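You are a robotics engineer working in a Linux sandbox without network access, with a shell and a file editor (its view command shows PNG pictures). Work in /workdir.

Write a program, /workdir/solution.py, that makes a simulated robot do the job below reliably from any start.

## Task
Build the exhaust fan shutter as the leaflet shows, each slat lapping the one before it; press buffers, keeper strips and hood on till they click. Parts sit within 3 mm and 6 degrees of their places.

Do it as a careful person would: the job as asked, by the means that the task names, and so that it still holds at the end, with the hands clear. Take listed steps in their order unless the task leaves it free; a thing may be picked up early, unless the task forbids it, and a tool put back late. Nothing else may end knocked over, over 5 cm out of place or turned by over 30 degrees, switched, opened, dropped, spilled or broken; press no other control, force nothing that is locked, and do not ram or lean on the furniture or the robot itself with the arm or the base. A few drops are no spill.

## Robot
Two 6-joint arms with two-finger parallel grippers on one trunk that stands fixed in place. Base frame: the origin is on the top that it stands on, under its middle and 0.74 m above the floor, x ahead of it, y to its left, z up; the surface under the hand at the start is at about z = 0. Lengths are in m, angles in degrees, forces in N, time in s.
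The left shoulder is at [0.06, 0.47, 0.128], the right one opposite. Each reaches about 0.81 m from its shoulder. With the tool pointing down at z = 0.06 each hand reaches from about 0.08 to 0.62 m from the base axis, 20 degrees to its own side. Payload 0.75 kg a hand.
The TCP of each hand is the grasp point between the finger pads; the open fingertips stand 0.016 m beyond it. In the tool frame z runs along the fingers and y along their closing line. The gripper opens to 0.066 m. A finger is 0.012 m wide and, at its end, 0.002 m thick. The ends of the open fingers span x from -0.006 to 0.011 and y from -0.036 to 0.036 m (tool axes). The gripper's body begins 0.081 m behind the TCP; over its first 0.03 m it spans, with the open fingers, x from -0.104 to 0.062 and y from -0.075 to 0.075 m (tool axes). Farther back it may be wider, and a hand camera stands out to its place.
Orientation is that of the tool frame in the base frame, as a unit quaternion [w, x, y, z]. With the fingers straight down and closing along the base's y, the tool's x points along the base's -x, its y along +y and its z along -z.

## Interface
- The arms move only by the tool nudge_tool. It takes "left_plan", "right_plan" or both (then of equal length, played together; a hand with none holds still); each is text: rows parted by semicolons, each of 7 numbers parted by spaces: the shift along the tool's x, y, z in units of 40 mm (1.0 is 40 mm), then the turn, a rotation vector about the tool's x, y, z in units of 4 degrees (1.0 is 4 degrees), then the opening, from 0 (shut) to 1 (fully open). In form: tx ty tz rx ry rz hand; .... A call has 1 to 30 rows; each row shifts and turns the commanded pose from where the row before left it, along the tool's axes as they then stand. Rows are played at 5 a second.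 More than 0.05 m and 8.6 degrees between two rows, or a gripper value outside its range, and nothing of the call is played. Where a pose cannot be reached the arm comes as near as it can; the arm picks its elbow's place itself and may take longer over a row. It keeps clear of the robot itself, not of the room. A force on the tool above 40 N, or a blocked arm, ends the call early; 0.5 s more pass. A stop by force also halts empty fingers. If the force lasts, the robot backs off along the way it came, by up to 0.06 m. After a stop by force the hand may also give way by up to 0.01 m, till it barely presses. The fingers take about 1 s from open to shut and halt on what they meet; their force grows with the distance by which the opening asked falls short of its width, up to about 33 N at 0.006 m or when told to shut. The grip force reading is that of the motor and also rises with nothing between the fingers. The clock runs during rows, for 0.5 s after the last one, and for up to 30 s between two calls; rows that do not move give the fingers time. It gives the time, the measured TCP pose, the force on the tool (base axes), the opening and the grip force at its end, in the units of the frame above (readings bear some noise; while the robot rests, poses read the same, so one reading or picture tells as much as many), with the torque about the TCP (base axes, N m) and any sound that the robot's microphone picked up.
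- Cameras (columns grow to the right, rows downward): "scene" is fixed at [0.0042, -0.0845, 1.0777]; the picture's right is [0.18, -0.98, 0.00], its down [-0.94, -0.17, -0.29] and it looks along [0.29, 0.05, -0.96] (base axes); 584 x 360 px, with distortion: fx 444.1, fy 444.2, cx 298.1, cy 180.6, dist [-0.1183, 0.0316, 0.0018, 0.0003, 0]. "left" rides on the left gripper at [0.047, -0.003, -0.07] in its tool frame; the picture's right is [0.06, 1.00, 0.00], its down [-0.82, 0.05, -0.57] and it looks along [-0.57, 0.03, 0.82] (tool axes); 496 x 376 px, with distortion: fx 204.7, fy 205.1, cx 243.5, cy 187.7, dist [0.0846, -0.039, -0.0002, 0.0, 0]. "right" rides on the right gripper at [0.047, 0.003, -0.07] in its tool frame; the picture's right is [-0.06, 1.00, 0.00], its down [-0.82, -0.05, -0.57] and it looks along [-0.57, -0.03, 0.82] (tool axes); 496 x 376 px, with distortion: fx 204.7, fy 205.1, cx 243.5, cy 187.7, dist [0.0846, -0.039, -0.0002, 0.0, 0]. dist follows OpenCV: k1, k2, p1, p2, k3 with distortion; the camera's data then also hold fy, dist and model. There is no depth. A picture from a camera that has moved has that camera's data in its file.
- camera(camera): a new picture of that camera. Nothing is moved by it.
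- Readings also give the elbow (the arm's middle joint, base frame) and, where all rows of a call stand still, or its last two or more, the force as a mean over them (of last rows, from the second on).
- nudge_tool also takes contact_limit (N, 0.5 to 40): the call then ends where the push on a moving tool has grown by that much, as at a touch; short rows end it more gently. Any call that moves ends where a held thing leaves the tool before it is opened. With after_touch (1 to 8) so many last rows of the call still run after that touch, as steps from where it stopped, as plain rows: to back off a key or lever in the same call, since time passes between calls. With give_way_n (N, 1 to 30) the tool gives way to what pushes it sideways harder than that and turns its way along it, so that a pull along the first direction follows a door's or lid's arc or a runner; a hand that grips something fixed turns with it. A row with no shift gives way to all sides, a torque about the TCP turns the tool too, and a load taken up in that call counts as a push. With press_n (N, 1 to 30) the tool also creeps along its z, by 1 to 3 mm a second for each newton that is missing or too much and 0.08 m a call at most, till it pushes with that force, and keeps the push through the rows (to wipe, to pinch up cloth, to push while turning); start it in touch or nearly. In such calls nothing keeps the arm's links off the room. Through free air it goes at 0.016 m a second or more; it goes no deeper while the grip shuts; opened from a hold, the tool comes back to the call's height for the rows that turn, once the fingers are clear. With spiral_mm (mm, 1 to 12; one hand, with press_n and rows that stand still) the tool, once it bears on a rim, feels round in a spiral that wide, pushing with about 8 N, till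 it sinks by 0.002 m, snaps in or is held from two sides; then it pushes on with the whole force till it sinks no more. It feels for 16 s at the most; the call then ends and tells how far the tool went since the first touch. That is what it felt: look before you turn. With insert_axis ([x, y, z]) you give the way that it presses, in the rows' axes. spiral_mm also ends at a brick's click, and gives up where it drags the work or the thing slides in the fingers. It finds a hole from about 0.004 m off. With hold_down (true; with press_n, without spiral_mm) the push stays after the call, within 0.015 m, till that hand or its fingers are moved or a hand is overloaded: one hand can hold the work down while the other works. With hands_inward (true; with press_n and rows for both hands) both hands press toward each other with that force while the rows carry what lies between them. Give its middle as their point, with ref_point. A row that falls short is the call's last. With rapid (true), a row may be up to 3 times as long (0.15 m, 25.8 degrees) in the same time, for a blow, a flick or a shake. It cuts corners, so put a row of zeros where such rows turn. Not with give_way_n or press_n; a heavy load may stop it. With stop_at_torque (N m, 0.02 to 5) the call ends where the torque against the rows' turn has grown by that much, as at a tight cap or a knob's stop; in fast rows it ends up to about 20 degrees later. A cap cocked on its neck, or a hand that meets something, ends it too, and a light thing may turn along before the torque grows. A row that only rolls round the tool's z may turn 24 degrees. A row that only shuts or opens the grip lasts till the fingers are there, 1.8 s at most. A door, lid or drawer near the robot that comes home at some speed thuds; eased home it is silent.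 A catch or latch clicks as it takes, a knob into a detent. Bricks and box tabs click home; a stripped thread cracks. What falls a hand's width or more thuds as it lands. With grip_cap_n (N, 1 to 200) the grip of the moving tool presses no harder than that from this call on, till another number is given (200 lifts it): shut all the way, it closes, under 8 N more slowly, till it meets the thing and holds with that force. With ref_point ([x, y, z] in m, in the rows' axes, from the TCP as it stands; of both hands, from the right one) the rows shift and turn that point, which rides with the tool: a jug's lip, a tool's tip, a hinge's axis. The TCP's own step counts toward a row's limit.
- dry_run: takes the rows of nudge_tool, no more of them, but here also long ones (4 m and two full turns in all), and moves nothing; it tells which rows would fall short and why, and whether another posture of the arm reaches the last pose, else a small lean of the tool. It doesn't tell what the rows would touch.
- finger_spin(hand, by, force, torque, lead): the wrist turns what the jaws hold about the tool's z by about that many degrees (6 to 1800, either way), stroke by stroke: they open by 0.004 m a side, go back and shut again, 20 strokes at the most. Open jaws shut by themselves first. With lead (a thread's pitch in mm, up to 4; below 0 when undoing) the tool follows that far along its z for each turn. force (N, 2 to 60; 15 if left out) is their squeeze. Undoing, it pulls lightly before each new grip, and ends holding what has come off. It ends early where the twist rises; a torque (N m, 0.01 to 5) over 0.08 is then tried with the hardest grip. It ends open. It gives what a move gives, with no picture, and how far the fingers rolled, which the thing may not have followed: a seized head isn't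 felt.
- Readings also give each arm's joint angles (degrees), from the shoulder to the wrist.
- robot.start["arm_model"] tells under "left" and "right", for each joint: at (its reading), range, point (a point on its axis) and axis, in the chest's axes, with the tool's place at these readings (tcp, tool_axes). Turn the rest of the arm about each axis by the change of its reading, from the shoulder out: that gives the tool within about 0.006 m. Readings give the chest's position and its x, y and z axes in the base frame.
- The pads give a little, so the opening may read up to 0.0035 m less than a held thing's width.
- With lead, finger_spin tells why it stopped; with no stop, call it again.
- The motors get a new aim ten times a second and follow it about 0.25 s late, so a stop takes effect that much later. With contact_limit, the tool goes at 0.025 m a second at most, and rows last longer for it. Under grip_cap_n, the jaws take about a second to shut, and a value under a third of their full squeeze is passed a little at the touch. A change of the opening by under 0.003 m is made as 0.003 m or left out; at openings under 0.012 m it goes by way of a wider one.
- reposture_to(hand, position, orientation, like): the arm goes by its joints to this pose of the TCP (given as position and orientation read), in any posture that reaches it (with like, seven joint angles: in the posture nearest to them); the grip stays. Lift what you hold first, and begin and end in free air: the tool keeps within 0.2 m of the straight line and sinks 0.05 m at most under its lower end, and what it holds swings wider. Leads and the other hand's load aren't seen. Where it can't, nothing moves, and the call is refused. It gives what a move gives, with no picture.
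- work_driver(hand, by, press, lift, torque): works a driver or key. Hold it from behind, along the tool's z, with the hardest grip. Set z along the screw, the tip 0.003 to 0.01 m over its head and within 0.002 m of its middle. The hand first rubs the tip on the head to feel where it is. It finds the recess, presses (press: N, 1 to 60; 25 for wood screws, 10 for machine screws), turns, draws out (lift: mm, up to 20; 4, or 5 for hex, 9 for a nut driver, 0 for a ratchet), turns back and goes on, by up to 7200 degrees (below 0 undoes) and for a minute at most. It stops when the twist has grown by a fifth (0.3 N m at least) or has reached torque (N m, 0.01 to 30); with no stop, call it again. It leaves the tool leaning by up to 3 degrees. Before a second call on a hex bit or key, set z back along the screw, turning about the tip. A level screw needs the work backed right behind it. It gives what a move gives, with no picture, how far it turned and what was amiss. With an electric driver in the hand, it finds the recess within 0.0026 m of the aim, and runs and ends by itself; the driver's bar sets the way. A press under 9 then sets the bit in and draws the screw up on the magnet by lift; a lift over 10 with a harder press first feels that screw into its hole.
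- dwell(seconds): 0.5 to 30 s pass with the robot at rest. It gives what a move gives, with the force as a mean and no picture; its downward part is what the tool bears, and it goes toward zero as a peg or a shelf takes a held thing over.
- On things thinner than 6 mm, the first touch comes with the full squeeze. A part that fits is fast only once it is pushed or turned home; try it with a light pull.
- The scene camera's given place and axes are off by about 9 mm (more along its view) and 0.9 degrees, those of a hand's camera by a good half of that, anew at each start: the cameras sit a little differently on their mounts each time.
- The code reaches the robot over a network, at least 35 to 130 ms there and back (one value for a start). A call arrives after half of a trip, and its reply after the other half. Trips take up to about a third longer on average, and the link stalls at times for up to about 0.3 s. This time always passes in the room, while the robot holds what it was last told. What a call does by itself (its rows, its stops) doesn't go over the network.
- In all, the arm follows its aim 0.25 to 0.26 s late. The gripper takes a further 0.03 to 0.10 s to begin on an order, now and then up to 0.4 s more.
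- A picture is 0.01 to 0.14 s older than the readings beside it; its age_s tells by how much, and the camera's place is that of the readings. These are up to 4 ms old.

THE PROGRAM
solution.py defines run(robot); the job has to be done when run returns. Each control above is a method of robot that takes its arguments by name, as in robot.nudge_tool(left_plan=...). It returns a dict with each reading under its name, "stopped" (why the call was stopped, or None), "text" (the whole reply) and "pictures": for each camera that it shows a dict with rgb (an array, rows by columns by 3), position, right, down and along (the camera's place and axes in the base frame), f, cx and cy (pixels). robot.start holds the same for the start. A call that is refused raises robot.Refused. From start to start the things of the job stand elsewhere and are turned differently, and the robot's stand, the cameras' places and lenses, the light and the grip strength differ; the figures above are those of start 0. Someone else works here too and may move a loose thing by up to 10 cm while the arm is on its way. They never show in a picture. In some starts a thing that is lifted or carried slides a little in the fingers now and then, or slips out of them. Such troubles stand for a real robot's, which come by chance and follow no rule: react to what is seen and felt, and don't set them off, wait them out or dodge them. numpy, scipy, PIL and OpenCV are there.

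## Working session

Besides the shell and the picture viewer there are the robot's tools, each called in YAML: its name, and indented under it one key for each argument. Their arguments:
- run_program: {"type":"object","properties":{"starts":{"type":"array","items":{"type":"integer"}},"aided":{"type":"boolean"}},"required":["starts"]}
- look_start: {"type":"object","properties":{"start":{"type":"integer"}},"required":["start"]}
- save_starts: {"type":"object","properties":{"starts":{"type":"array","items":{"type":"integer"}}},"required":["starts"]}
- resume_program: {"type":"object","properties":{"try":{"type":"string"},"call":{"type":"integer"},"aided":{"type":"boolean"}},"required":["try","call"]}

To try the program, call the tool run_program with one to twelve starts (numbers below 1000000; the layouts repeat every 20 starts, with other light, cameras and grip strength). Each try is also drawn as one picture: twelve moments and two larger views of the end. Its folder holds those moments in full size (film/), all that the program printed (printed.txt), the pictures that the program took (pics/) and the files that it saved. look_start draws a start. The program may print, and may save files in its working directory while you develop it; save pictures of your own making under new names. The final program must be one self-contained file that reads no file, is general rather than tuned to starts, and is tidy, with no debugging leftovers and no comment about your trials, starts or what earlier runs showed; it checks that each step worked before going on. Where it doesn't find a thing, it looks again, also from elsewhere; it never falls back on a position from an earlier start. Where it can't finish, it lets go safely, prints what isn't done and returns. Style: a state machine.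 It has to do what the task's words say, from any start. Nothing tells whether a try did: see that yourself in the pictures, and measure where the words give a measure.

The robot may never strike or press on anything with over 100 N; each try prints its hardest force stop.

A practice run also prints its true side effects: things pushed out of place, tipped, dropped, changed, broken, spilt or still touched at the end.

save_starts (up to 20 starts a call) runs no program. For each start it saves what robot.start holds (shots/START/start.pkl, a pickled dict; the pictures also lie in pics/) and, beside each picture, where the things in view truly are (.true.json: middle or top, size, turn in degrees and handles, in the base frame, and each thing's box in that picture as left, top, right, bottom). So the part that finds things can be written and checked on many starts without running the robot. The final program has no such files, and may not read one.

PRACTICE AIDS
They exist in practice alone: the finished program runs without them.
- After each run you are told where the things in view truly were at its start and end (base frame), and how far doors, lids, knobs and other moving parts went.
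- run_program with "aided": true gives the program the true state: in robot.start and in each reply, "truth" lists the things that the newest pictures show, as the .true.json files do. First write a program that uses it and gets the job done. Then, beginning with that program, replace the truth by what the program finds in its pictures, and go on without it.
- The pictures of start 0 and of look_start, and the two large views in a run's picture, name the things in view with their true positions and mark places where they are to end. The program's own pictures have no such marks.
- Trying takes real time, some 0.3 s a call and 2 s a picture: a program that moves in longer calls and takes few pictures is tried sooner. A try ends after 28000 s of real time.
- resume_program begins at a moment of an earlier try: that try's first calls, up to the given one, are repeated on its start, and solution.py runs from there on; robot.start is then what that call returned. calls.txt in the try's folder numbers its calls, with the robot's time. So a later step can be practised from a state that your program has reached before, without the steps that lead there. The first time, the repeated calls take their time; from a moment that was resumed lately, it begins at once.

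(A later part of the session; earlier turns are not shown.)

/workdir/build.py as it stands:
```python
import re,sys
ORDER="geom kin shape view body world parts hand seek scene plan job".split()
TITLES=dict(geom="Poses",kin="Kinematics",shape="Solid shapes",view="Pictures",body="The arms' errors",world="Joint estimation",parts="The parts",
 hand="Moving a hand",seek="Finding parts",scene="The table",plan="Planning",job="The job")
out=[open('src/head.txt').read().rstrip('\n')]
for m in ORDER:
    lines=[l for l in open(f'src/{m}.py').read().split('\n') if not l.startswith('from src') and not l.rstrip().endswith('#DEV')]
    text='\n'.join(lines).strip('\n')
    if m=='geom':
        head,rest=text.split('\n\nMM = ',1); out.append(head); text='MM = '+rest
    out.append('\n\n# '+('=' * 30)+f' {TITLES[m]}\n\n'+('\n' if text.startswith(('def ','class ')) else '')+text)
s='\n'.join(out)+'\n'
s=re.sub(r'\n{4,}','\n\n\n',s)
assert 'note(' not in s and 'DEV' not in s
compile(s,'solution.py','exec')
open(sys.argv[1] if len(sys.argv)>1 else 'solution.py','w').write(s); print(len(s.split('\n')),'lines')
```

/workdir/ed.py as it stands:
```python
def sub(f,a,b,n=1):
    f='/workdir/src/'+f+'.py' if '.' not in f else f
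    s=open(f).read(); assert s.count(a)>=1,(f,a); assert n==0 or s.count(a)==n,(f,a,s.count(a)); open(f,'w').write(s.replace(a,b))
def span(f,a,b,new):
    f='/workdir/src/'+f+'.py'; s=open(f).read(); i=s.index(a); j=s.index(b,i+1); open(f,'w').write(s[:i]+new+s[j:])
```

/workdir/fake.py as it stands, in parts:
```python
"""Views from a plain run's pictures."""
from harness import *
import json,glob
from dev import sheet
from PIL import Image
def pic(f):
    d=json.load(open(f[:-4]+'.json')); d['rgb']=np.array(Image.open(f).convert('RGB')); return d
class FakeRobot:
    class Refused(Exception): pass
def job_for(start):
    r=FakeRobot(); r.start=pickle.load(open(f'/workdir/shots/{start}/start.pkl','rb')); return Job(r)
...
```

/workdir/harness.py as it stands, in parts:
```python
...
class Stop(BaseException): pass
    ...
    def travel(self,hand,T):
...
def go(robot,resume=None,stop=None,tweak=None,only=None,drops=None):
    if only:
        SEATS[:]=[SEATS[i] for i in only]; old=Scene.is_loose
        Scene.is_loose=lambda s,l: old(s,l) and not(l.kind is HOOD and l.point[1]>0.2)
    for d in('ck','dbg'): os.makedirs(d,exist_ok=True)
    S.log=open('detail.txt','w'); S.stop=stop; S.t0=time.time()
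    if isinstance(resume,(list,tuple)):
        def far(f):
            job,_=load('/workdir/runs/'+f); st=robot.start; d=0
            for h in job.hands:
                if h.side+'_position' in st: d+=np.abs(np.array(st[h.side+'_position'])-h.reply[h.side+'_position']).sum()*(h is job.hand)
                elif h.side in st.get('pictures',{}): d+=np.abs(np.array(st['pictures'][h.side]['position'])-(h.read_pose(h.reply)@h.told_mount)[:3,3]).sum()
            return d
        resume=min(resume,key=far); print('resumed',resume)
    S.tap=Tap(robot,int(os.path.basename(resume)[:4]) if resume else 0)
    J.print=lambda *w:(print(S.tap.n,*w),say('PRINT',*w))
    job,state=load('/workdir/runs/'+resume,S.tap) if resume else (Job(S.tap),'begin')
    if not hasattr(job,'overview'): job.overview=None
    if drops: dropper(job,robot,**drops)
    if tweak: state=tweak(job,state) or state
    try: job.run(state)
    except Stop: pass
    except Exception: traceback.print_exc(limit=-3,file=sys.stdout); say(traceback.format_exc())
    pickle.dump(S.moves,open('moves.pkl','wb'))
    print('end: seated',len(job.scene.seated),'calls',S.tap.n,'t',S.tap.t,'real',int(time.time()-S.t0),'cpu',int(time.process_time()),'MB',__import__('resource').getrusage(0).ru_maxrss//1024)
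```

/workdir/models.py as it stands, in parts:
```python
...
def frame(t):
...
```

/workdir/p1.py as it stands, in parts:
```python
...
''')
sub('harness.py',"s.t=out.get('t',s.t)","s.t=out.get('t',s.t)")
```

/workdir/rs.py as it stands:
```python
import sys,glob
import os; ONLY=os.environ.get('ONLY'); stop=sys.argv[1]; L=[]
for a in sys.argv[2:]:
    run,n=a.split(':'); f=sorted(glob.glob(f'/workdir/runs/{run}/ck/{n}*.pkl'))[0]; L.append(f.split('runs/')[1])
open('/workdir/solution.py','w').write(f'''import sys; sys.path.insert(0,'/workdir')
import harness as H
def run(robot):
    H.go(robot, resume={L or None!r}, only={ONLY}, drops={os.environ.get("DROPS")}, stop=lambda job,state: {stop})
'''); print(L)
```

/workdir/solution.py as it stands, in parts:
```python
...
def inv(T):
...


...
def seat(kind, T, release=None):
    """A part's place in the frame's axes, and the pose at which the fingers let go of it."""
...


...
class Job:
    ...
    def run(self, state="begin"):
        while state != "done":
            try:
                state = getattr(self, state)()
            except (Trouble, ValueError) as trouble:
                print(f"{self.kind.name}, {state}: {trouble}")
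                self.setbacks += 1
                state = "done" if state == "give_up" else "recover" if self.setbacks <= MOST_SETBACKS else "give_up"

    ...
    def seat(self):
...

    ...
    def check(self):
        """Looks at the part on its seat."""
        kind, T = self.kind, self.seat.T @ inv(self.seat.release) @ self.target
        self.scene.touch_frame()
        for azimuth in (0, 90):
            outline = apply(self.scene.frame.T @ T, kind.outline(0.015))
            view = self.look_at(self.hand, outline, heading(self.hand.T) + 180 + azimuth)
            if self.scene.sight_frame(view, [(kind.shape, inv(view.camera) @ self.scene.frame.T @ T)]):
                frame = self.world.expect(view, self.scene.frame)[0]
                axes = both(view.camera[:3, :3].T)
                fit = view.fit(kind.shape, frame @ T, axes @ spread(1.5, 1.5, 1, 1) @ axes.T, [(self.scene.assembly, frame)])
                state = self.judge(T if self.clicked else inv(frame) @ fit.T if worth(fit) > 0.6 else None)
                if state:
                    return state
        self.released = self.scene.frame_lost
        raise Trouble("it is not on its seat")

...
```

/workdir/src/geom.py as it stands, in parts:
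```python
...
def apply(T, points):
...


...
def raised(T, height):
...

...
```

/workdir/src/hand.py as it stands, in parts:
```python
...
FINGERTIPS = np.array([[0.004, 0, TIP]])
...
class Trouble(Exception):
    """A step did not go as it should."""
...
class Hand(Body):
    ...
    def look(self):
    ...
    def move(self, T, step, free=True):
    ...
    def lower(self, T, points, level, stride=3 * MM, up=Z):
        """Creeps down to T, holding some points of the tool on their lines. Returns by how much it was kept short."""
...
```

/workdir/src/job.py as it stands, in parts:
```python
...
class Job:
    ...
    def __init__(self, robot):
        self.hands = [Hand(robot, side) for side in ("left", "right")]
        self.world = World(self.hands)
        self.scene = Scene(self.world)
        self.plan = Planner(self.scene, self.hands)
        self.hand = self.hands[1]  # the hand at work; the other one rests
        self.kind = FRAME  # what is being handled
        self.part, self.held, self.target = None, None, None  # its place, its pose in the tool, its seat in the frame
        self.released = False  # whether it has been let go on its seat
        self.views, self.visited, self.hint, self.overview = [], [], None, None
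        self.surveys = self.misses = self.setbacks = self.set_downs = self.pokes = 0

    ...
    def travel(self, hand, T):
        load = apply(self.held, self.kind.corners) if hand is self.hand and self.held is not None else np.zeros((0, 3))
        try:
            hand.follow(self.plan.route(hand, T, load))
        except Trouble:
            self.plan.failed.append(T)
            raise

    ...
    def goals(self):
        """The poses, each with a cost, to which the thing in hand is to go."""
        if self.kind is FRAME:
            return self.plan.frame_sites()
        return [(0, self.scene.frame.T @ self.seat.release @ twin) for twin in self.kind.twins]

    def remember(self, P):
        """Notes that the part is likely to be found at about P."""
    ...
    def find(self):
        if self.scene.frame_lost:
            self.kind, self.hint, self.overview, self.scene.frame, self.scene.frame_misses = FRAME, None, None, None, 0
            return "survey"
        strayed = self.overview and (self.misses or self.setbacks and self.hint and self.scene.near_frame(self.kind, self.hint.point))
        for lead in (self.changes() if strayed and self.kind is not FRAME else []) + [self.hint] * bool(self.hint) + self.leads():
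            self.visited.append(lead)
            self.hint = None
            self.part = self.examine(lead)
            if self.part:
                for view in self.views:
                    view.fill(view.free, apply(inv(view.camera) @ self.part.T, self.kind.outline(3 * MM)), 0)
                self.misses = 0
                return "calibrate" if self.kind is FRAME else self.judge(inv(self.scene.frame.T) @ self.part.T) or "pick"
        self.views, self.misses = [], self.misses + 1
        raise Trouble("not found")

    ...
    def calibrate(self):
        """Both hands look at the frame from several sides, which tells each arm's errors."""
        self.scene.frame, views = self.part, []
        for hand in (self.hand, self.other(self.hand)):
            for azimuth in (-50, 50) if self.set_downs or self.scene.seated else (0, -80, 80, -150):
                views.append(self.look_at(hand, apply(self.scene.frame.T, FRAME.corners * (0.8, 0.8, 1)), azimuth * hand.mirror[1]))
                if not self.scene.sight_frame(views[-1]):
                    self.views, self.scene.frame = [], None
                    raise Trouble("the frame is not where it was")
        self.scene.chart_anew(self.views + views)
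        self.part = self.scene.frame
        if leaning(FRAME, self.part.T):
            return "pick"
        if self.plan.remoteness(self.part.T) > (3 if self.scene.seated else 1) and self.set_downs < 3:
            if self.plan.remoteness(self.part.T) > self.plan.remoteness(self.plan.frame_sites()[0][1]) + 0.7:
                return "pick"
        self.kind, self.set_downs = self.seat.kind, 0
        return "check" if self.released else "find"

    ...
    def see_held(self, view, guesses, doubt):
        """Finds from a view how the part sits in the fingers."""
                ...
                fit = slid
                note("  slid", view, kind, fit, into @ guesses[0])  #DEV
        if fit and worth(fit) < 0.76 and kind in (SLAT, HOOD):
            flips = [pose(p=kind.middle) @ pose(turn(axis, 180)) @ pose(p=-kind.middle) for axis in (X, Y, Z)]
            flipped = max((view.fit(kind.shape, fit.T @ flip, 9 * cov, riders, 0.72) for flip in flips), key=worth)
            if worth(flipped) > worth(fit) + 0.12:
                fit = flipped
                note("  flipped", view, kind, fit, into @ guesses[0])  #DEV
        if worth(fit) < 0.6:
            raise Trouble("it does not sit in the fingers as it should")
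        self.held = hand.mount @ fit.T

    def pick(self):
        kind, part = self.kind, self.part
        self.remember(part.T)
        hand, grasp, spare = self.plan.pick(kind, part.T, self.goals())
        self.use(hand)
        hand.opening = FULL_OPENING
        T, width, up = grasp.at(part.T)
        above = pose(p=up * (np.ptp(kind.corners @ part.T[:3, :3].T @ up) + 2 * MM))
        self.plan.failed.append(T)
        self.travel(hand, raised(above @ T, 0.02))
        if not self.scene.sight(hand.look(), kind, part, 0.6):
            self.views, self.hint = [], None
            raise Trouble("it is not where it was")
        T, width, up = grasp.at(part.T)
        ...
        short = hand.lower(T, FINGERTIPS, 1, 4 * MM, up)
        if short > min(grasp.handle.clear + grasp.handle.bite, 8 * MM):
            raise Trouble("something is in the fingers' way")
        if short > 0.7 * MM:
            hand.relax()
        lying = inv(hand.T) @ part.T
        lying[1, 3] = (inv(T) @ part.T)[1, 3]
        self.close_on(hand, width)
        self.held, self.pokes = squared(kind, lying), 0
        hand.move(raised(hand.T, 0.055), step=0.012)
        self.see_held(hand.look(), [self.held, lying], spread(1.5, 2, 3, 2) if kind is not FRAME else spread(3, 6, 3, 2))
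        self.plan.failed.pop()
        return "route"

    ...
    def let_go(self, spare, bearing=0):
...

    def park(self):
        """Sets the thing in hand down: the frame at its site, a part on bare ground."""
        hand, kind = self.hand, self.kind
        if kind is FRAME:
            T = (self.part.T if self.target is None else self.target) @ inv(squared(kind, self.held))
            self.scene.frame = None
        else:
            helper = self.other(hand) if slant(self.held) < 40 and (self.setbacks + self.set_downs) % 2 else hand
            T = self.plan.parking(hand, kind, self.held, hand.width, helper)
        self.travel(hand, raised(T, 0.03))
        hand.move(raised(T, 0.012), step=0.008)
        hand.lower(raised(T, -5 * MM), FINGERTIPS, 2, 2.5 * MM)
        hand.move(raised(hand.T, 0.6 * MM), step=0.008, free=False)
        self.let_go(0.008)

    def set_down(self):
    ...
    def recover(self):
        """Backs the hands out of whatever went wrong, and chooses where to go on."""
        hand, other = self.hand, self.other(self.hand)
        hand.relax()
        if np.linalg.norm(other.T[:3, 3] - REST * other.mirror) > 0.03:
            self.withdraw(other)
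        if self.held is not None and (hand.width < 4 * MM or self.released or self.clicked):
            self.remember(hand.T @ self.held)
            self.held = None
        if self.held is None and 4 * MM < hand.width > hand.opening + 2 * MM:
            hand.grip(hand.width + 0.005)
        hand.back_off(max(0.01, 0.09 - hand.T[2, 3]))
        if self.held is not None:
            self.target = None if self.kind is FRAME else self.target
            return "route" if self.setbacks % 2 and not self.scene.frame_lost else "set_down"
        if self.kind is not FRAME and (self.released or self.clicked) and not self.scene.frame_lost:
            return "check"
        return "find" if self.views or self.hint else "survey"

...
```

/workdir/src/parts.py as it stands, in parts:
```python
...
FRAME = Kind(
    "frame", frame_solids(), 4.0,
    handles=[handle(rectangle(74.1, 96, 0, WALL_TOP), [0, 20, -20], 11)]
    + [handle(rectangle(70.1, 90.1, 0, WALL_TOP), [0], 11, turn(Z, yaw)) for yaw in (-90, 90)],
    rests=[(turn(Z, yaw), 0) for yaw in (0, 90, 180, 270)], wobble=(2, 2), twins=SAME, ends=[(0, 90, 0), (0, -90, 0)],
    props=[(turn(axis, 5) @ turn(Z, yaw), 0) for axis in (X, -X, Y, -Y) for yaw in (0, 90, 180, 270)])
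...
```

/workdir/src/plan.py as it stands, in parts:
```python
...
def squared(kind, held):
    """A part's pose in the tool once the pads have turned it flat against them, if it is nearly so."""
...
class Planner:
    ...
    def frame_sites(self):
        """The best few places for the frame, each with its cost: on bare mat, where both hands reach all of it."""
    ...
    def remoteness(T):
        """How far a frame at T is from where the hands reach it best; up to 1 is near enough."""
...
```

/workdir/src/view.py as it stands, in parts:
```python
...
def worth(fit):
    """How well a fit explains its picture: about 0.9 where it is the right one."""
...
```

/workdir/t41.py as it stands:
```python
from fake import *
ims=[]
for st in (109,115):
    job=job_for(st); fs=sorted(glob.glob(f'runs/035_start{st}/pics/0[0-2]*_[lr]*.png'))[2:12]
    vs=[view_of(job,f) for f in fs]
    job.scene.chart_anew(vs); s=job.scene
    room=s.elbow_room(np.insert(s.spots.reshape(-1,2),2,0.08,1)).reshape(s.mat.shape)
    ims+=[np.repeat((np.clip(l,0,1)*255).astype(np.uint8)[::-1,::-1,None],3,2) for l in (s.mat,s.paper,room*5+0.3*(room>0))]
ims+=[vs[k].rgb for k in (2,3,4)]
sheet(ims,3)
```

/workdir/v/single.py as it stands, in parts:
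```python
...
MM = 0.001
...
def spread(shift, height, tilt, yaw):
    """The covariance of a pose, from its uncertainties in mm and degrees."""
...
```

```bash
cd /workdir && python - <<'E'
from ed import *
sub('job',"""        self.released = False  # whether it has been let go on its seat
""","""        self.askew = False  # whether it hangs in the fingers in some unknown way
        self.released = False  # whether it has been let go on its seat
        self.site = 0  # how remote the frame was when both hands last looked at it
""")
sub('job',"""        load = apply(self.held, self.kind.corners) if hand is self.hand and self.held is not None else np.zeros((0, 3))
""","""        load = apply(self.held, self.kind.corners) if hand is self.hand and self.held is not None else np.zeros((0, 3))
        if self.askew and len(load):
            load = np.vstack([load, FINGERTIPS + np.linalg.norm(load - FINGERTIPS, axis=1).max() * Z])
""")
sub('job',"""        if worth(fit) < 0.6:
            raise Trouble("it does not sit in the fingers as it should")""","""        self.askew = worth(fit) < 0.6
        if self.askew:
            raise Trouble("it does not sit in the fingers as it should")""")
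sub('job',"""        self.remember(part.T)
        hand, grasp, spare = self.plan.pick(kind, part.T, self.goals())
""","""        hand, grasp, spare = self.plan.pick(kind, part.T, self.goals())
        self.remember(part.T)
""")
sub('job',"""        self.held, self.pokes = squared(kind, lying), 0
        hand.move(raised(hand.T, 0.055), step=0.012)
        self.see_held(hand.look(), [self.held, lying], spread(1.5, 2, 3, 2) if kind is not FRAME else spread(3, 6, 3, 2))
""","""        self.held, self.askew, self.pokes, gripped = squared(kind, lying), False, 0, hand.T
        hand.move(raised(gripped, 0.055), step=0.012)
        try:
            self.see_held(hand.look(), [self.held, lying], spread(1.5, 2, 3, 2) if kind is not FRAME else spread(3, 6, 3, 2))
        except Trouble:
            if self.askew:
                self.lay_down(gripped)
            raise
""")
sub('job',"""        self.travel(hand, raised(T, 0.03))
        hand.move(raised(T, 0.012), step=0.008)
        hand.lower(raised(T, -5 * MM), FINGERTIPS, 2, 2.5 * MM)
        hand.move(raised(hand.T, 0.6 * MM), step=0.008, free=False)
        self.let_go(0.008)
""","""        self.travel(hand, raised(T, 0.05 if self.askew else 0.03))
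        self.lay_down(T)
""")
sub('job',"""    def park(self):""","""    def lay_down(self, T):
        hand = self.hand
        hand.move(raised(T, 0.012), step=0.008)
        hand.lower(raised(T, -5 * MM), FINGERTIPS, 2, 2.5 * MM)
        hand.move(raised(hand.T, 0.6 * MM), step=0.008, free=False)
        self.let_go(0.008)

    def park(self):""")
sub('job',"""        if self.held is not None:
            self.target = None if self.kind is FRAME else self.target
            return "route" if self.setbacks % 2 and not self.scene.frame_lost else "set_down"
""","""        if self.kind is FRAME:
            self.scene.frame = self.target = None
        if self.held is not None:
            return "route" if self.setbacks % 2 and not self.askew and not self.scene.frame_lost else "set_down"
""")
sub('job',"""        if self.scene.frame_lost:
            self.kind, self.hint, self.overview, self.scene.frame, self.scene.frame_misses = FRAME, None, None, None, 0
            return "survey"
""","""        if self.scene.frame_lost or self.kind is not FRAME and self.plan.remoteness(self.scene.frame.T) > max(self.site + 1, 3):
            self.kind, self.hint, self.overview, self.scene.frame, self.scene.frame_misses = FRAME, None, None, None, 0
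            return "survey"
""")
sub('job',"""        if self.plan.remoteness(self.part.T) > (3 if self.scene.seated else 1) and self.set_downs < 3:
            if self.plan.remoteness(self.part.T) > self.plan.remoteness(self.plan.frame_sites()[0][1]) + 0.7:
                return "pick"
""","""        self.site = self.plan.remoteness(self.part.T)
        if self.site > (3 if self.scene.seated else 1) and self.set_downs < 3:
            if self.site > self.plan.remoteness(self.plan.frame_sites()[0][1]) + 0.7:
                return "pick"
""")
sub('harness.py',"    if not hasattr(job,'overview'): job.overview=None\n","    for k,v in dict(overview=None,askew=False,site=0).items(): job.__dict__.setdefault(k,v)\n")
E
python t41.py; python build.py /tmp/x.py
```

```text
2216 lines
```

View /workdir/v/m.png

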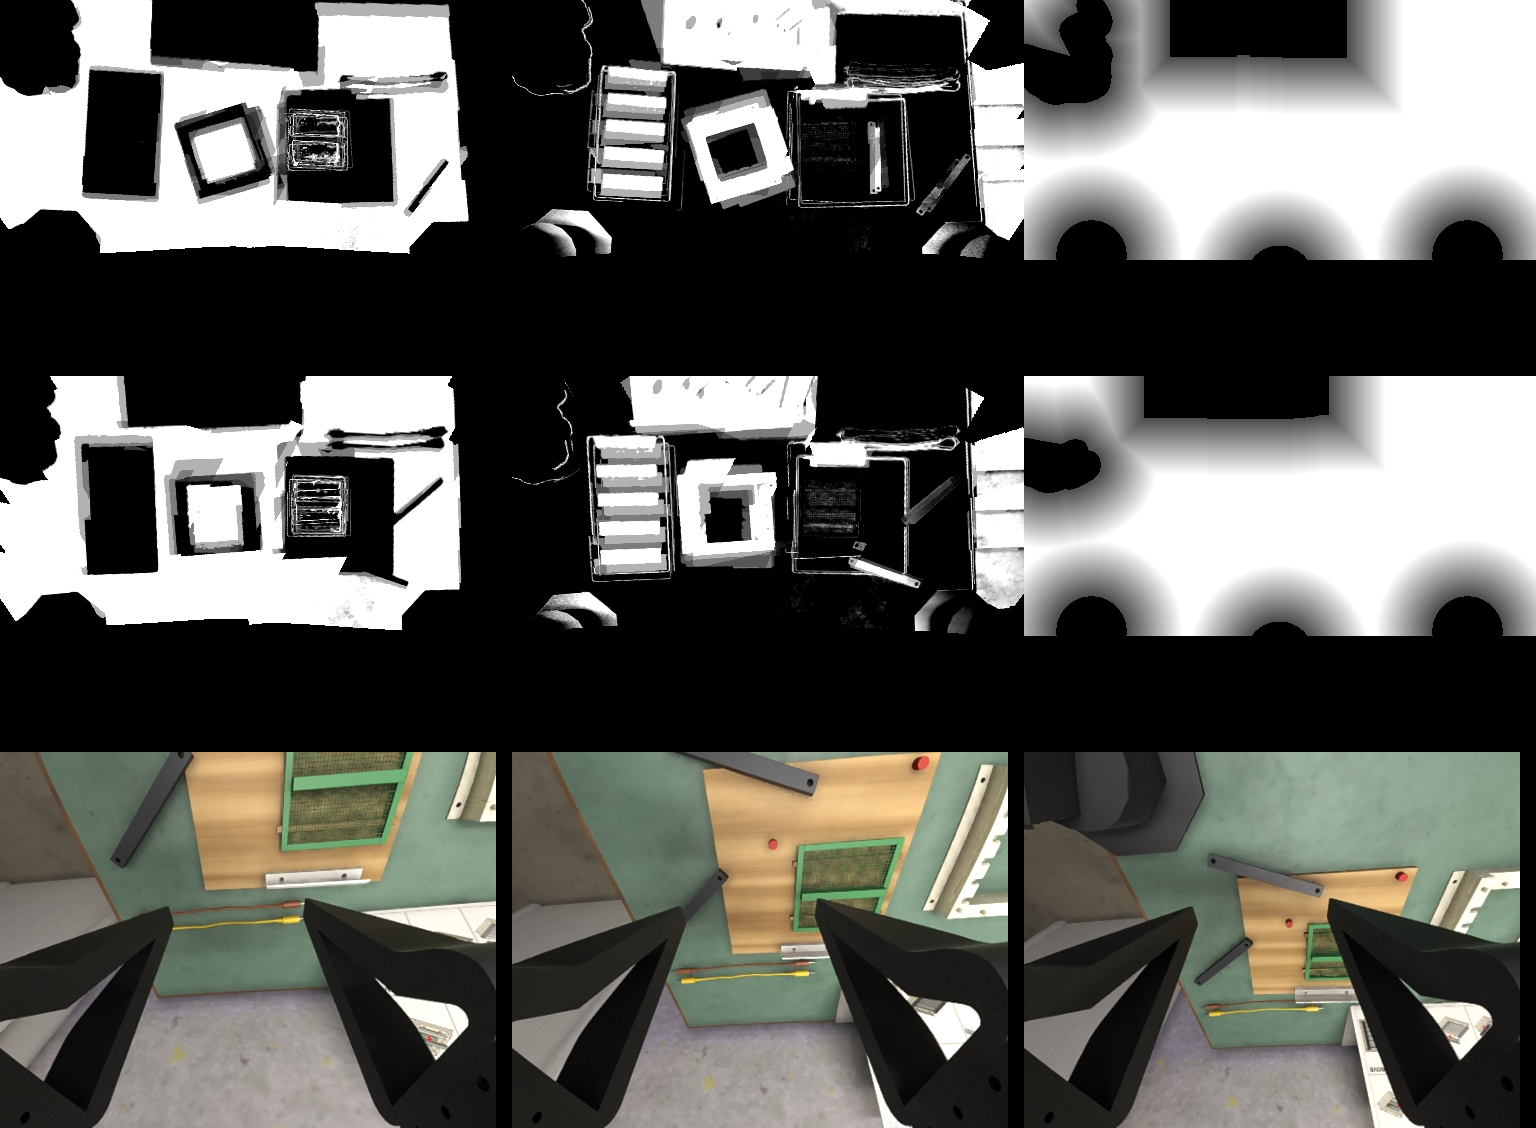

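```bash
cd /workdir && python - <<'E'
from ed import *
sub('job',"kind, T = self.kind, self.seat.T @ inv(self.seat.release) @ self.target","kind, T = self.kind, self.seat.T")
sub('job',"except (Trouble, ValueError) as trouble:","except Exception as trouble:")
E
python rs.py False; cat solution.py
```

```text
[]
import sys; sys.path.insert(0,'/workdir')
import harness as H
def run(robot):
    H.go(robot, resume=None, only=None, drops=None, stop=lambda job,state: False)
```

run_program:
  starts: [109,112,115,204,214,217,200,203]

```text
start 109: the program ran to its end; ended at 1081 s after 690 calls; force stops 0; side effects: none; picture: runs/037_start109/film.png
truly, at the start (base frame, m): shutter frame middle [0.333, 0.072, 0.022], turned -160.0 degrees; shutter slat middle [0.232, 0.324, 0.024], turned -90.0 degrees; shutter slat middle [0.296, 0.325, 0.024], turned -90.0 degrees; shutter slat middle [0.36, 0.325, 0.024], turned -90.0 degrees; shutter slat middle [0.424, 0.325, 0.024], turned -90.0 degrees; shutter slat middle [0.488, 0.325, 0.024], turned -90.0 degrees; insect screen middle [0.365, -0.155, 0.024], turned -90.0 degrees; rubber buffer middle [0.256, -0.118, 0.015], turned -74.0 degrees; rubber buffer middle [0.329, -0.315, 0.015], turned -104.0 degrees; keeper strip middle [0.325, -0.267, 0.015], turned -90.0 degrees; keeper strip middle [0.25, -0.42, 0.006], turned 50.0 degrees; rain hood middle [0.475, -0.175, 0.027], turned -90.0 degrees; trim board middle [0.35, -0.205, 0.008], turned -90.0 degrees; brown plug middle [0.525, -0.218, 0.006], turned 0.0 degrees; slat board middle [0.361, 0.325, 0.011], turned -90.0 degrees; yellow plug middle [0.554, -0.218, 0.006], turned 0.0 degrees
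truly, at the end (base frame, m): shutter frame middle [0.267, 0.047, 0.022], turned -179.0 degrees; shutter slat middle [0.267, 0.052, 0.033], turned -179.0 degrees; shutter slat middle [0.266, 0.08, 0.033], turned -179.0 degrees; shutter slat middle [0.267, 0.025, 0.033], turned -179.0 degrees; shutter slat middle [0.266, 0.109, 0.033], turned -179.0 degrees; shutter slat middle [0.266, -0.005, 0.033], turned -179.0 degrees; keeper strip middle [0.186, 0.046, 0.04], turned 1.0 degrees; keeper strip middle [0.348, 0.048, 0.04], turned 1.0 degrees; rain hood middle [0.268, -0.039, 0.052], turned -179.0 degrees; slat board middle [0.36, 0.325, 0.011], turned -90.0 degrees; trim board middle [0.35, -0.205, 0.008], turned -90.0 degrees; brown lead middle [0.525, -0.345, 0.003]; brown plug middle [0.525, -0.218, 0.006], turned 0.0 degrees; brown plug middle [0.525, -0.472, 0.006], turned 0.0 degrees; yellow lead middle [0.555, -0.345, 0.003]; yellow plug middle [0.554, -0.218, 0.006], turned 0.0 degrees
end: seated 11 calls 690 t 1081.0 real 1955 cpu 151 MB 272

start 112: the program ran to its end; ended at 1145 s after 660 calls; force stops 0; side effects: none; picture: runs/037_start112/film.png
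truly, at the start (base frame, m): shutter frame middle [0.336, 0.028, 0.022], turned -96.0 degrees; shutter slat middle [0.159, 0.257, 0.024], turned -88.0 degrees; shutter slat middle [0.223, 0.259, 0.024], turned -88.0 degrees; shutter slat middle [0.287, 0.262, 0.024], turned -88.0 degrees; shutter slat middle [0.351, 0.265, 0.024], turned -88.0 degrees; shutter slat middle [0.415, 0.267, 0.024], turned -88.0 degrees; insect screen middle [0.314, -0.203, 0.024], turned -92.0 degrees; keeper strip middle [0.297, -0.313, 0.015], turned 79.0 degrees; keeper strip middle [0.259, -0.452, 0.011], turned 157.0 degrees; rain hood middle [0.495, -0.249, 0.011], turned -35.0 degrees; trim board middle [0.298, -0.252, 0.008], turned -92.0 degrees; slat board middle [0.288, 0.262, 0.011], turned -88.0 degrees; brown plug middle [0.473, -0.271, 0.006], turned -2.0 degrees; leaflet middle [0.585, 0.025, 0.133], turned -90.0 degrees; yellow plug middle [0.501, -0.272, 0.006], turned -2.0 degrees; brown lead middle [0.468, -0.398, 0.003]
truly, at the end (base frame, m): shutter frame middle [0.271, 0.045, 0.022], turned -179.0 degrees; shutter slat middle [0.273, -0.005, 0.033], turned -179.0 degrees; shutter slat middle [0.271, 0.051, 0.033], turned -179.0 degrees; shutter slat middle [0.271, 0.079, 0.033], turned -179.0 degrees; shutter slat middle [0.27, 0.106, 0.033], turned -179.0 degrees; shutter slat middle [0.272, 0.023, 0.033], turned -179.0 degrees; keeper strip middle [0.352, 0.047, 0.04], turned -179.0 degrees; keeper strip middle [0.19, 0.044, 0.04], turned 1.0 degrees; rain hood middle [0.273, -0.041, 0.052], turned -179.0 degrees; slat board middle [0.288, 0.262, 0.011], turned -88.0 degrees; trim board middle [0.298, -0.252, 0.008], turned -92.0 degrees; brown lead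 middle [0.468, -0.398, 0.003]; brown plug middle [0.473, -0.271, 0.006], turned -2.0 degrees; yellow lead middle [0.497, -0.399, 0.003]; yellow plug middle [0.501, -0.272, 0.006], turned -2.0 degrees; orange work shirt middle [0.502, 0.492, 0.044], its own corners (two of the hem, then the upper outer ends) [[0.51, 0.398, 0.003], [0.483, 0.503, 0.002], [0.631, 0.411, 0.012], [0.443, 0.423, 0.001]], the middle of its top edge [0.534, 0.602, 0.004], 12% lying open
130 insect screen, insert: the frame is not where it was
358 slat, pick: the left arm was stopped: stopped in row 7 (left hand): the held thing left the tool; the commanded pose is now the measured one
end: seated 11 calls 660 t 1145.0 real 1935 cpu 184 MB 266

start 115: the program ran to its end; ended at 1174 s after 675 calls; force stops 0; side effects: none; picture: runs/037_start115/film.png
truly, at the start (base frame, m): shutter frame middle [0.331, 0.083, 0.022], turned -91.0 degrees; shutter slat middle [0.232, 0.318, 0.024], turned -93.0 degrees; shutter slat middle [0.296, 0.315, 0.024], turned -93.0 degrees; shutter slat middle [0.36, 0.312, 0.024], turned -93.0 degrees; shutter slat middle [0.424, 0.309, 0.024], turned -93.0 degrees; shutter slat middle [0.488, 0.306, 0.024], turned -93.0 degrees; insect screen middle [0.37, -0.169, 0.024], turned -93.0 degrees; rubber buffer middle [0.228, -0.102, 0.015], turned -72.0 degrees; rubber buffer middle [0.293, -0.269, 0.015], turned 53.0 degrees; keeper strip middle [0.206, -0.3, 0.015], turned -21.0 degrees; keeper strip middle [0.38, -0.412, 0.011], turned 39.0 degrees; rain hood middle [0.479, -0.194, 0.027], turned -93.0 degrees; trim board middle [0.353, -0.219, 0.008], turned -93.0 degrees; slat board middle [0.361, 0.312, 0.011], turned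 -93.0 degrees; brown plug middle [0.525, -0.218, 0.006], turned 0.0 degrees; yellow plug middle [0.554, -0.218, 0.006], turned 0.0 degrees
truly, at the end (base frame, m): shutter frame middle [0.274, 0.044, 0.022], turned -180.0 degrees; shutter slat middle [0.274, 0.022, 0.033], turned -180.0 degrees; shutter slat middle [0.273, 0.078, 0.033], turned -180.0 degrees; shutter slat middle [0.273, 0.106, 0.033], turned -180.0 degrees; shutter slat middle [0.273, 0.05, 0.033], turned -180.0 degrees; shutter slat middle [0.275, -0.007, 0.033], turned -180.0 degrees; insect screen middle [0.274, 0.041, 0.012], turned 0.0 degrees; keeper strip middle [0.355, 0.045, 0.04], turned 1.0 degrees; keeper strip middle [0.192, 0.044, 0.04], turned -180.0 degrees; rain hood middle [0.274, -0.042, 0.052], turned -180.0 degrees; slat board middle [0.361, 0.312, 0.011], turned -93.0 degrees; trim board middle [0.353, -0.219, 0.008], turned -93.0 degrees; brown lead middle [0.525, -0.345, 0.003]; brown plug middle [0.525, -0.218, 0.006], turned 0.0 degrees; brown plug middle [0.525, -0.472, 0.006], turned 0.0 degrees; yellow lead middle [0.555, -0.345, 0.003]
47 frame, pick: it is not where it was
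539 keeper strip, insert: the right arm was stopped: stopped in row 15 (right hand): the held thing left the tool; the commanded pose is now the measured one
end: seated 11 calls 675 t 1174.3 real 1964 cpu 176 MB 265

start 204: the program ran to its end; ended at 1721 s after 826 calls; force stops 0; side effects: none; picture: runs/037_start204/film.png
truly, at the start (base frame, m): shutter frame middle [0.255, 0.068, 0.022], turned -90.0 degrees; shutter slat middle [0.185, 0.313, 0.024], turned -89.0 degrees; shutter slat middle [0.249, 0.315, 0.024], turned -89.0 degrees; shutter slat middle [0.313, 0.317, 0.024], turned -89.0 degrees; shutter slat middle [0.373, 0.352, 0.023], turned 91.0 degrees; shutter slat middle [0.446, 0.237, 0.019], turned -86.0 degrees; insect screen middle [0.294, -0.129, 0.024], turned 85.0 degrees; rubber buffer middle [0.357, -0.282, 0.015], turned 170.0 degrees; keeper strip middle [0.207, -0.263, 0.015], turned 92.0 degrees; keeper strip middle [0.318, -0.387, 0.012], turned 24.0 degrees; rain hood middle [0.43, -0.183, 0.027], turned -93.0 degrees; slat board middle [0.313, 0.317, 0.011], turned -89.0 degrees; leaflet middle [0.588, 0.073, 0.133], turned -89.0 degrees; trim board middle [0.303, -0.207, 0.008], turned -93.0 degrees; brown plug middle [0.475, -0.218, 0.006], turned 0.0 degrees; yellow plug middle [0.504, -0.218, 0.006], turned 0.0 degrees
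truly, at the end (base frame, m): shutter frame middle [0.275, 0.056, 0.022], turned -179.0 degrees; shutter slat middle [0.274, 0.061, 0.033], turned -180.0 degrees; shutter slat middle [0.274, 0.089, 0.033], turned -179.0 degrees; shutter slat middle [0.275, 0.117, 0.033], turned -179.0 degrees; shutter slat middle [0.275, 0.033, 0.033], turned -179.0 degrees; shutter slat middle [0.461, 0.138, 0.005], turned -83.0 degrees; insect screen middle [0.276, 0.055, 0.012], turned -180.0 degrees; keeper strip middle [0.207, -0.263, 0.015], turned 92.0 degrees; keeper strip middle [0.318, -0.387, 0.012], turned 24.0 degrees; rain hood middle [0.43, -0.183, 0.027], turned -93.0 degrees; slat board middle [0.313, 0.317, 0.011], turned -89.0 degrees; trim board middle [0.303, -0.207, 0.008], turned -93.0 degrees; brown lead middle [0.475, -0.345, 0.003]; brown plug middle [0.475, -0.218, 0.006], turned 0.0 degrees; yellow lead middle [0.505, -0.345, 0.003]; brown plug middle [0.475, -0.472, 0.006], turned 0.0 degrees
512 slat, pick: it is not where it was
546 slat, find: not found
597 slat, pick: the slat is out of reach
606 slat, find: the right arm was stopped: out of reach
617 slat, find: not found
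667 slat, find: not found
706 slat, pick: the slat is out of reach
719 slat, find: not found
756 slat, pick: the slat is out of reach
774 slat, find: not found
823 slat, find: not found
823 Not done: slat, keeper strip, keeper strip, hood
end: seated 7 calls 826 t 1720.8 real 2632 cpu 349 MB 267

start 214: the program ran to its end; ended at 1017 s after 465 calls; force stops 0; side effects: none; picture: runs/037_start214/film.png
truly, at the start (base frame, m): shutter frame middle [0.279, 0.029, 0.022], turned -88.0 degrees; shutter slat middle [0.164, 0.25, 0.024], turned -88.0 degrees; shutter slat middle [0.228, 0.252, 0.024], turned -88.0 degrees; shutter slat middle [0.292, 0.254, 0.024], turned -88.0 degrees; shutter slat middle [0.356, 0.257, 0.024], turned -88.0 degrees; shutter slat middle [0.419, 0.259, 0.024], turned -88.0 degrees; insect screen middle [0.315, -0.205, 0.024], turned -90.0 degrees; keeper strip middle [0.275, -0.317, 0.015], turned -90.0 degrees; keeper strip middle [0.303, -0.396, 0.014], turned -73.0 degrees; rain hood middle [0.425, -0.225, 0.027], turned -90.0 degrees; brown plug middle [0.475, -0.268, 0.006], turned 0.0 degrees; trim board middle [0.3, -0.255, 0.008], turned -90.0 degrees; yellow plug middle [0.504, -0.268, 0.006], turned 0.0 degrees; brown lead middle [0.475, -0.395, 0.003]; yellow lead middle [0.505, -0.395, 0.003]; leaflet middle [0.586, 0.135, 0.133], turned -93.0 degrees
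truly, at the end (base frame, m): shutter frame middle [0.275, 0.043, 0.027], turned -179.0 degrees; shutter slat middle [0.058, 0.185, 0.024], turned -80.0 degrees; shutter slat middle [0.118, 0.194, 0.024], turned -77.0 degrees; shutter slat middle [0.165, 0.217, 0.023], turned -51.0 degrees; shutter slat middle [0.246, 0.224, 0.024], turned -76.0 degrees; shutter slat middle [0.307, 0.244, 0.024], turned -75.0 degrees; insect screen middle [0.275, 0.04, 0.017], turned -179.0 degrees; rubber buffer middle [0.37, -0.17, 0.015], turned 153.0 degrees; keeper strip middle [0.273, -0.319, 0.015], turned -90.0 degrees; keeper strip middle [0.302, -0.398, 0.014], turned -73.0 degrees; rain hood middle [0.422, -0.225, 0.027], turned -90.0 degrees; trim board middle [0.298, -0.256, 0.008], turned -90.0 degrees; slat board middle [0.183, 0.209, 0.011], turned -77.0 degrees; brown lead middle [0.475, -0.395, 0.003]; brown plug middle [0.475, -0.268, 0.006], turned 0.0 degrees; yellow lead middle [0.505, -0.395, 0.003]
294 buffer, pick: something is in the fingers' way
312 buffer, pick: something is in the fingers' way
386 buffer, pick: something is in the fingers' way
403 buffer, pick: something is in the fingers' way
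462 Not done: buffer, slat, slat, slat, slat, slat, keeper strip, keeper strip, hood
end: seated 2 calls 465 t 1017.3 real 1597 cpu 175 MB 268

start 217: the program ran to its end; ended at 1055 s after 637 calls; force stops 0; side effects: none; picture: runs/037_start217/film.png
truly, at the start (base frame, m): shutter frame middle [0.31, 0.062, 0.022], turned 94.0 degrees; shutter slat middle [0.203, 0.297, 0.024], turned -91.0 degrees; shutter slat middle [0.267, 0.296, 0.024], turned -91.0 degrees; shutter slat middle [0.331, 0.296, 0.024], turned -91.0 degrees; shutter slat middle [0.395, 0.295, 0.024], turned -91.0 degrees; shutter slat middle [0.459, 0.295, 0.024], turned -91.0 degrees; insect screen middle [0.365, -0.155, 0.024], turned -90.0 degrees; rubber buffer middle [0.244, -0.146, 0.015], turned -152.0 degrees; rubber buffer middle [0.355, -0.318, 0.015], turned 88.0 degrees; keeper strip middle [0.325, -0.267, 0.015], turned -90.0 degrees; keeper strip middle [0.226, -0.317, 0.015], turned -92.0 degrees; rain hood middle [0.492, -0.206, 0.014], turned -82.0 degrees; trim board middle [0.35, -0.205, 0.008], turned -90.0 degrees; slat board middle [0.331, 0.296, 0.011], turned -91.0 degrees; brown plug middle [0.526, -0.218, 0.006], turned 0.0 degrees; yellow plug middle [0.554, -0.218, 0.006], turned 0.0 degrees
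truly, at the end (base frame, m): shutter frame middle [0.274, 0.045, 0.022], turned 178.0 degrees; shutter slat middle [0.273, 0.022, 0.033], turned 178.0 degrees; shutter slat middle [0.275, 0.078, 0.033], turned 178.0 degrees; shutter slat middle [0.276, 0.106, 0.033], turned 178.0 degrees; shutter slat middle [0.274, 0.05, 0.033], turned 178.0 degrees; shutter slat middle [0.271, -0.007, 0.033], turned 178.0 degrees; keeper strip middle [0.193, 0.047, 0.04], turned -2.0 degrees; keeper strip middle [0.355, 0.042, 0.04], turned -2.0 degrees; rain hood middle [0.271, -0.041, 0.052], turned 178.0 degrees; slat board middle [0.331, 0.296, 0.011], turned -91.0 degrees; trim board middle [0.35, -0.205, 0.008], turned -90.0 degrees; brown lead middle [0.525, -0.345, 0.003]; brown plug middle [0.526, -0.218, 0.006], turned 0.0 degrees; brown plug middle [0.526, -0.472, 0.006], turned 0.0 degrees; yellow lead middle [0.555, -0.345, 0.003]; yellow plug middle [0.554, -0.218, 0.006], turned 0.0 degrees
end: seated 11 calls 637 t 1054.7 real 1862 cpu 190 MB 270

start 200: the program ran to its end; ended at 1073 s after 648 calls; force stops 0; side effects: none; picture: runs/037_start200/film.png
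truly, at the start (base frame, m): shutter frame middle [0.337, 0.089, 0.022], turned -85.0 degrees; shutter slat middle [0.241, 0.31, 0.024], turned -90.0 degrees; shutter slat middle [0.305, 0.31, 0.024], turned -90.0 degrees; shutter slat middle [0.369, 0.31, 0.024], turned -90.0 degrees; shutter slat middle [0.433, 0.31, 0.024], turned -90.0 degrees; shutter slat middle [0.497, 0.31, 0.024], turned -90.0 degrees; insect screen middle [0.327, -0.14, 0.024], turned -61.0 degrees; rubber buffer middle [0.462, -0.103, 0.015], turned -167.0 degrees; rubber buffer middle [0.285, -0.37, 0.006], turned -96.0 degrees; keeper strip middle [0.325, -0.267, 0.015], turned -90.0 degrees; keeper strip middle [0.327, -0.415, 0.011], turned -178.0 degrees; rain hood middle [0.472, -0.314, 0.016], turned -78.0 degrees; slat board middle [0.37, 0.31, 0.011], turned -90.0 degrees; trim board middle [0.35, -0.205, 0.008], turned -90.0 degrees; leaflet middle [0.635, 0.075, 0.133], turned -90.0 degrees; brown plug middle [0.525, -0.218, 0.006], turned 0.0 degrees
truly, at the end (base frame, m): shutter frame middle [0.269, 0.053, 0.022], turned -174.0 degrees; shutter slat middle [0.272, 0.031, 0.033], turned -174.0 degrees; shutter slat middle [0.263, 0.114, 0.033], turned -174.0 degrees; shutter slat middle [0.268, 0.059, 0.033], turned -174.0 degrees; shutter slat middle [0.265, 0.086, 0.033], turned -174.0 degrees; shutter slat middle [0.274, 0.002, 0.033], turned -174.0 degrees; insect screen middle [0.27, 0.052, 0.012], turned -174.0 degrees; keeper strip middle [0.189, 0.044, 0.04], turned 7.0 degrees; keeper strip middle [0.35, 0.062, 0.04], turned 7.0 degrees; rain hood middle [0.279, -0.033, 0.052], turned -173.0 degrees; slat board middle [0.37, 0.31, 0.011], turned -90.0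 degrees; trim board middle [0.35, -0.205, 0.008], turned -90.0 degrees; brown lead middle [0.525, -0.345, 0.003]; brown plug middle [0.525, -0.218, 0.006], turned 0.0 degrees; brown plug middle [0.525, -0.472, 0.006], turned 0.0 degrees; yellow lead middle [0.555, -0.345, 0.003]
end: seated 11 calls 648 t 1073.2 real 1901 cpu 162 MB 266

start 203: the program ran to its end; ended at 1595 s after 1001 calls; force stops 0; side effects: none; picture: runs/037_start203/film.png
truly, at the start (base frame, m): shutter frame middle [0.257, 0.071, 0.022], turned 22.0 degrees; shutter slat middle [0.207, 0.293, 0.017], turned -124.0 degrees; shutter slat middle [0.305, 0.31, 0.024], turned -90.0 degrees; shutter slat middle [0.369, 0.31, 0.024], turned -90.0 degrees; shutter slat middle [0.433, 0.31, 0.024], turned -90.0 degrees; shutter slat middle [0.497, 0.31, 0.024], turned -90.0 degrees; insect screen middle [0.377, -0.162, 0.024], turned -91.0 degrees; rubber buffer middle [0.275, -0.125, 0.015], turned 150.0 degrees; rubber buffer middle [0.403, -0.326, 0.015], turned -80.0 degrees; keeper strip middle [0.335, -0.273, 0.015], turned -91.0 degrees; keeper strip middle [0.335, -0.414, 0.011], turned 16.0 degrees; rain hood middle [0.535, -0.197, 0.017], turned 178.0 degrees; slat board middle [0.37, 0.31, 0.011], turned -90.0 degrees; trim board middle [0.361, -0.211, 0.008], turned -91.0 degrees; leaflet middle [0.635, 0.075, 0.133], turned -90.0 degrees; brown plug middle [0.525, -0.218, 0.006], turned 0.0 degrees
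truly, at the end (base frame, m): shutter frame middle [0.269, 0.038, 0.022], turned -179.0 degrees; shutter slat middle [0.268, 0.044, 0.033], turned -179.0 degrees; shutter slat middle [0.269, 0.016, 0.033], turned -179.0 degrees; shutter slat middle [0.268, 0.1, 0.033], turned -179.0 degrees; shutter slat middle [0.268, 0.072, 0.033], turned -179.0 degrees; shutter slat middle [0.268, -0.013, 0.033], turned -179.0 degrees; insect screen middle [0.268, 0.036, 0.012], turned 1.0 degrees; keeper strip middle [0.187, 0.037, 0.04], turned 1.0 degrees; keeper strip middle [0.35, 0.039, 0.04], turned -179.0 degrees; rain hood middle [0.27, -0.048, 0.052], turned -179.0 degrees; slat board middle [0.37, 0.31, 0.011], turned -90.0 degrees; trim board middle [0.361, -0.211, 0.008], turned -91.0 degrees; brown lead middle [0.525, -0.345, 0.003]; brown plug middle [0.526, -0.218, 0.006], turned 0.0 degrees; brown plug middle [0.526, -0.472, 0.006], turned 0.0 degrees; yellow lead middle [0.555, -0.345, 0.003]
696 hood, insert: a pose is out of reach
831 hood, insert: the frame is not where it was
end: seated 11 calls 1001 t 1595.0 real 2912 cpu 275 MB 279
```

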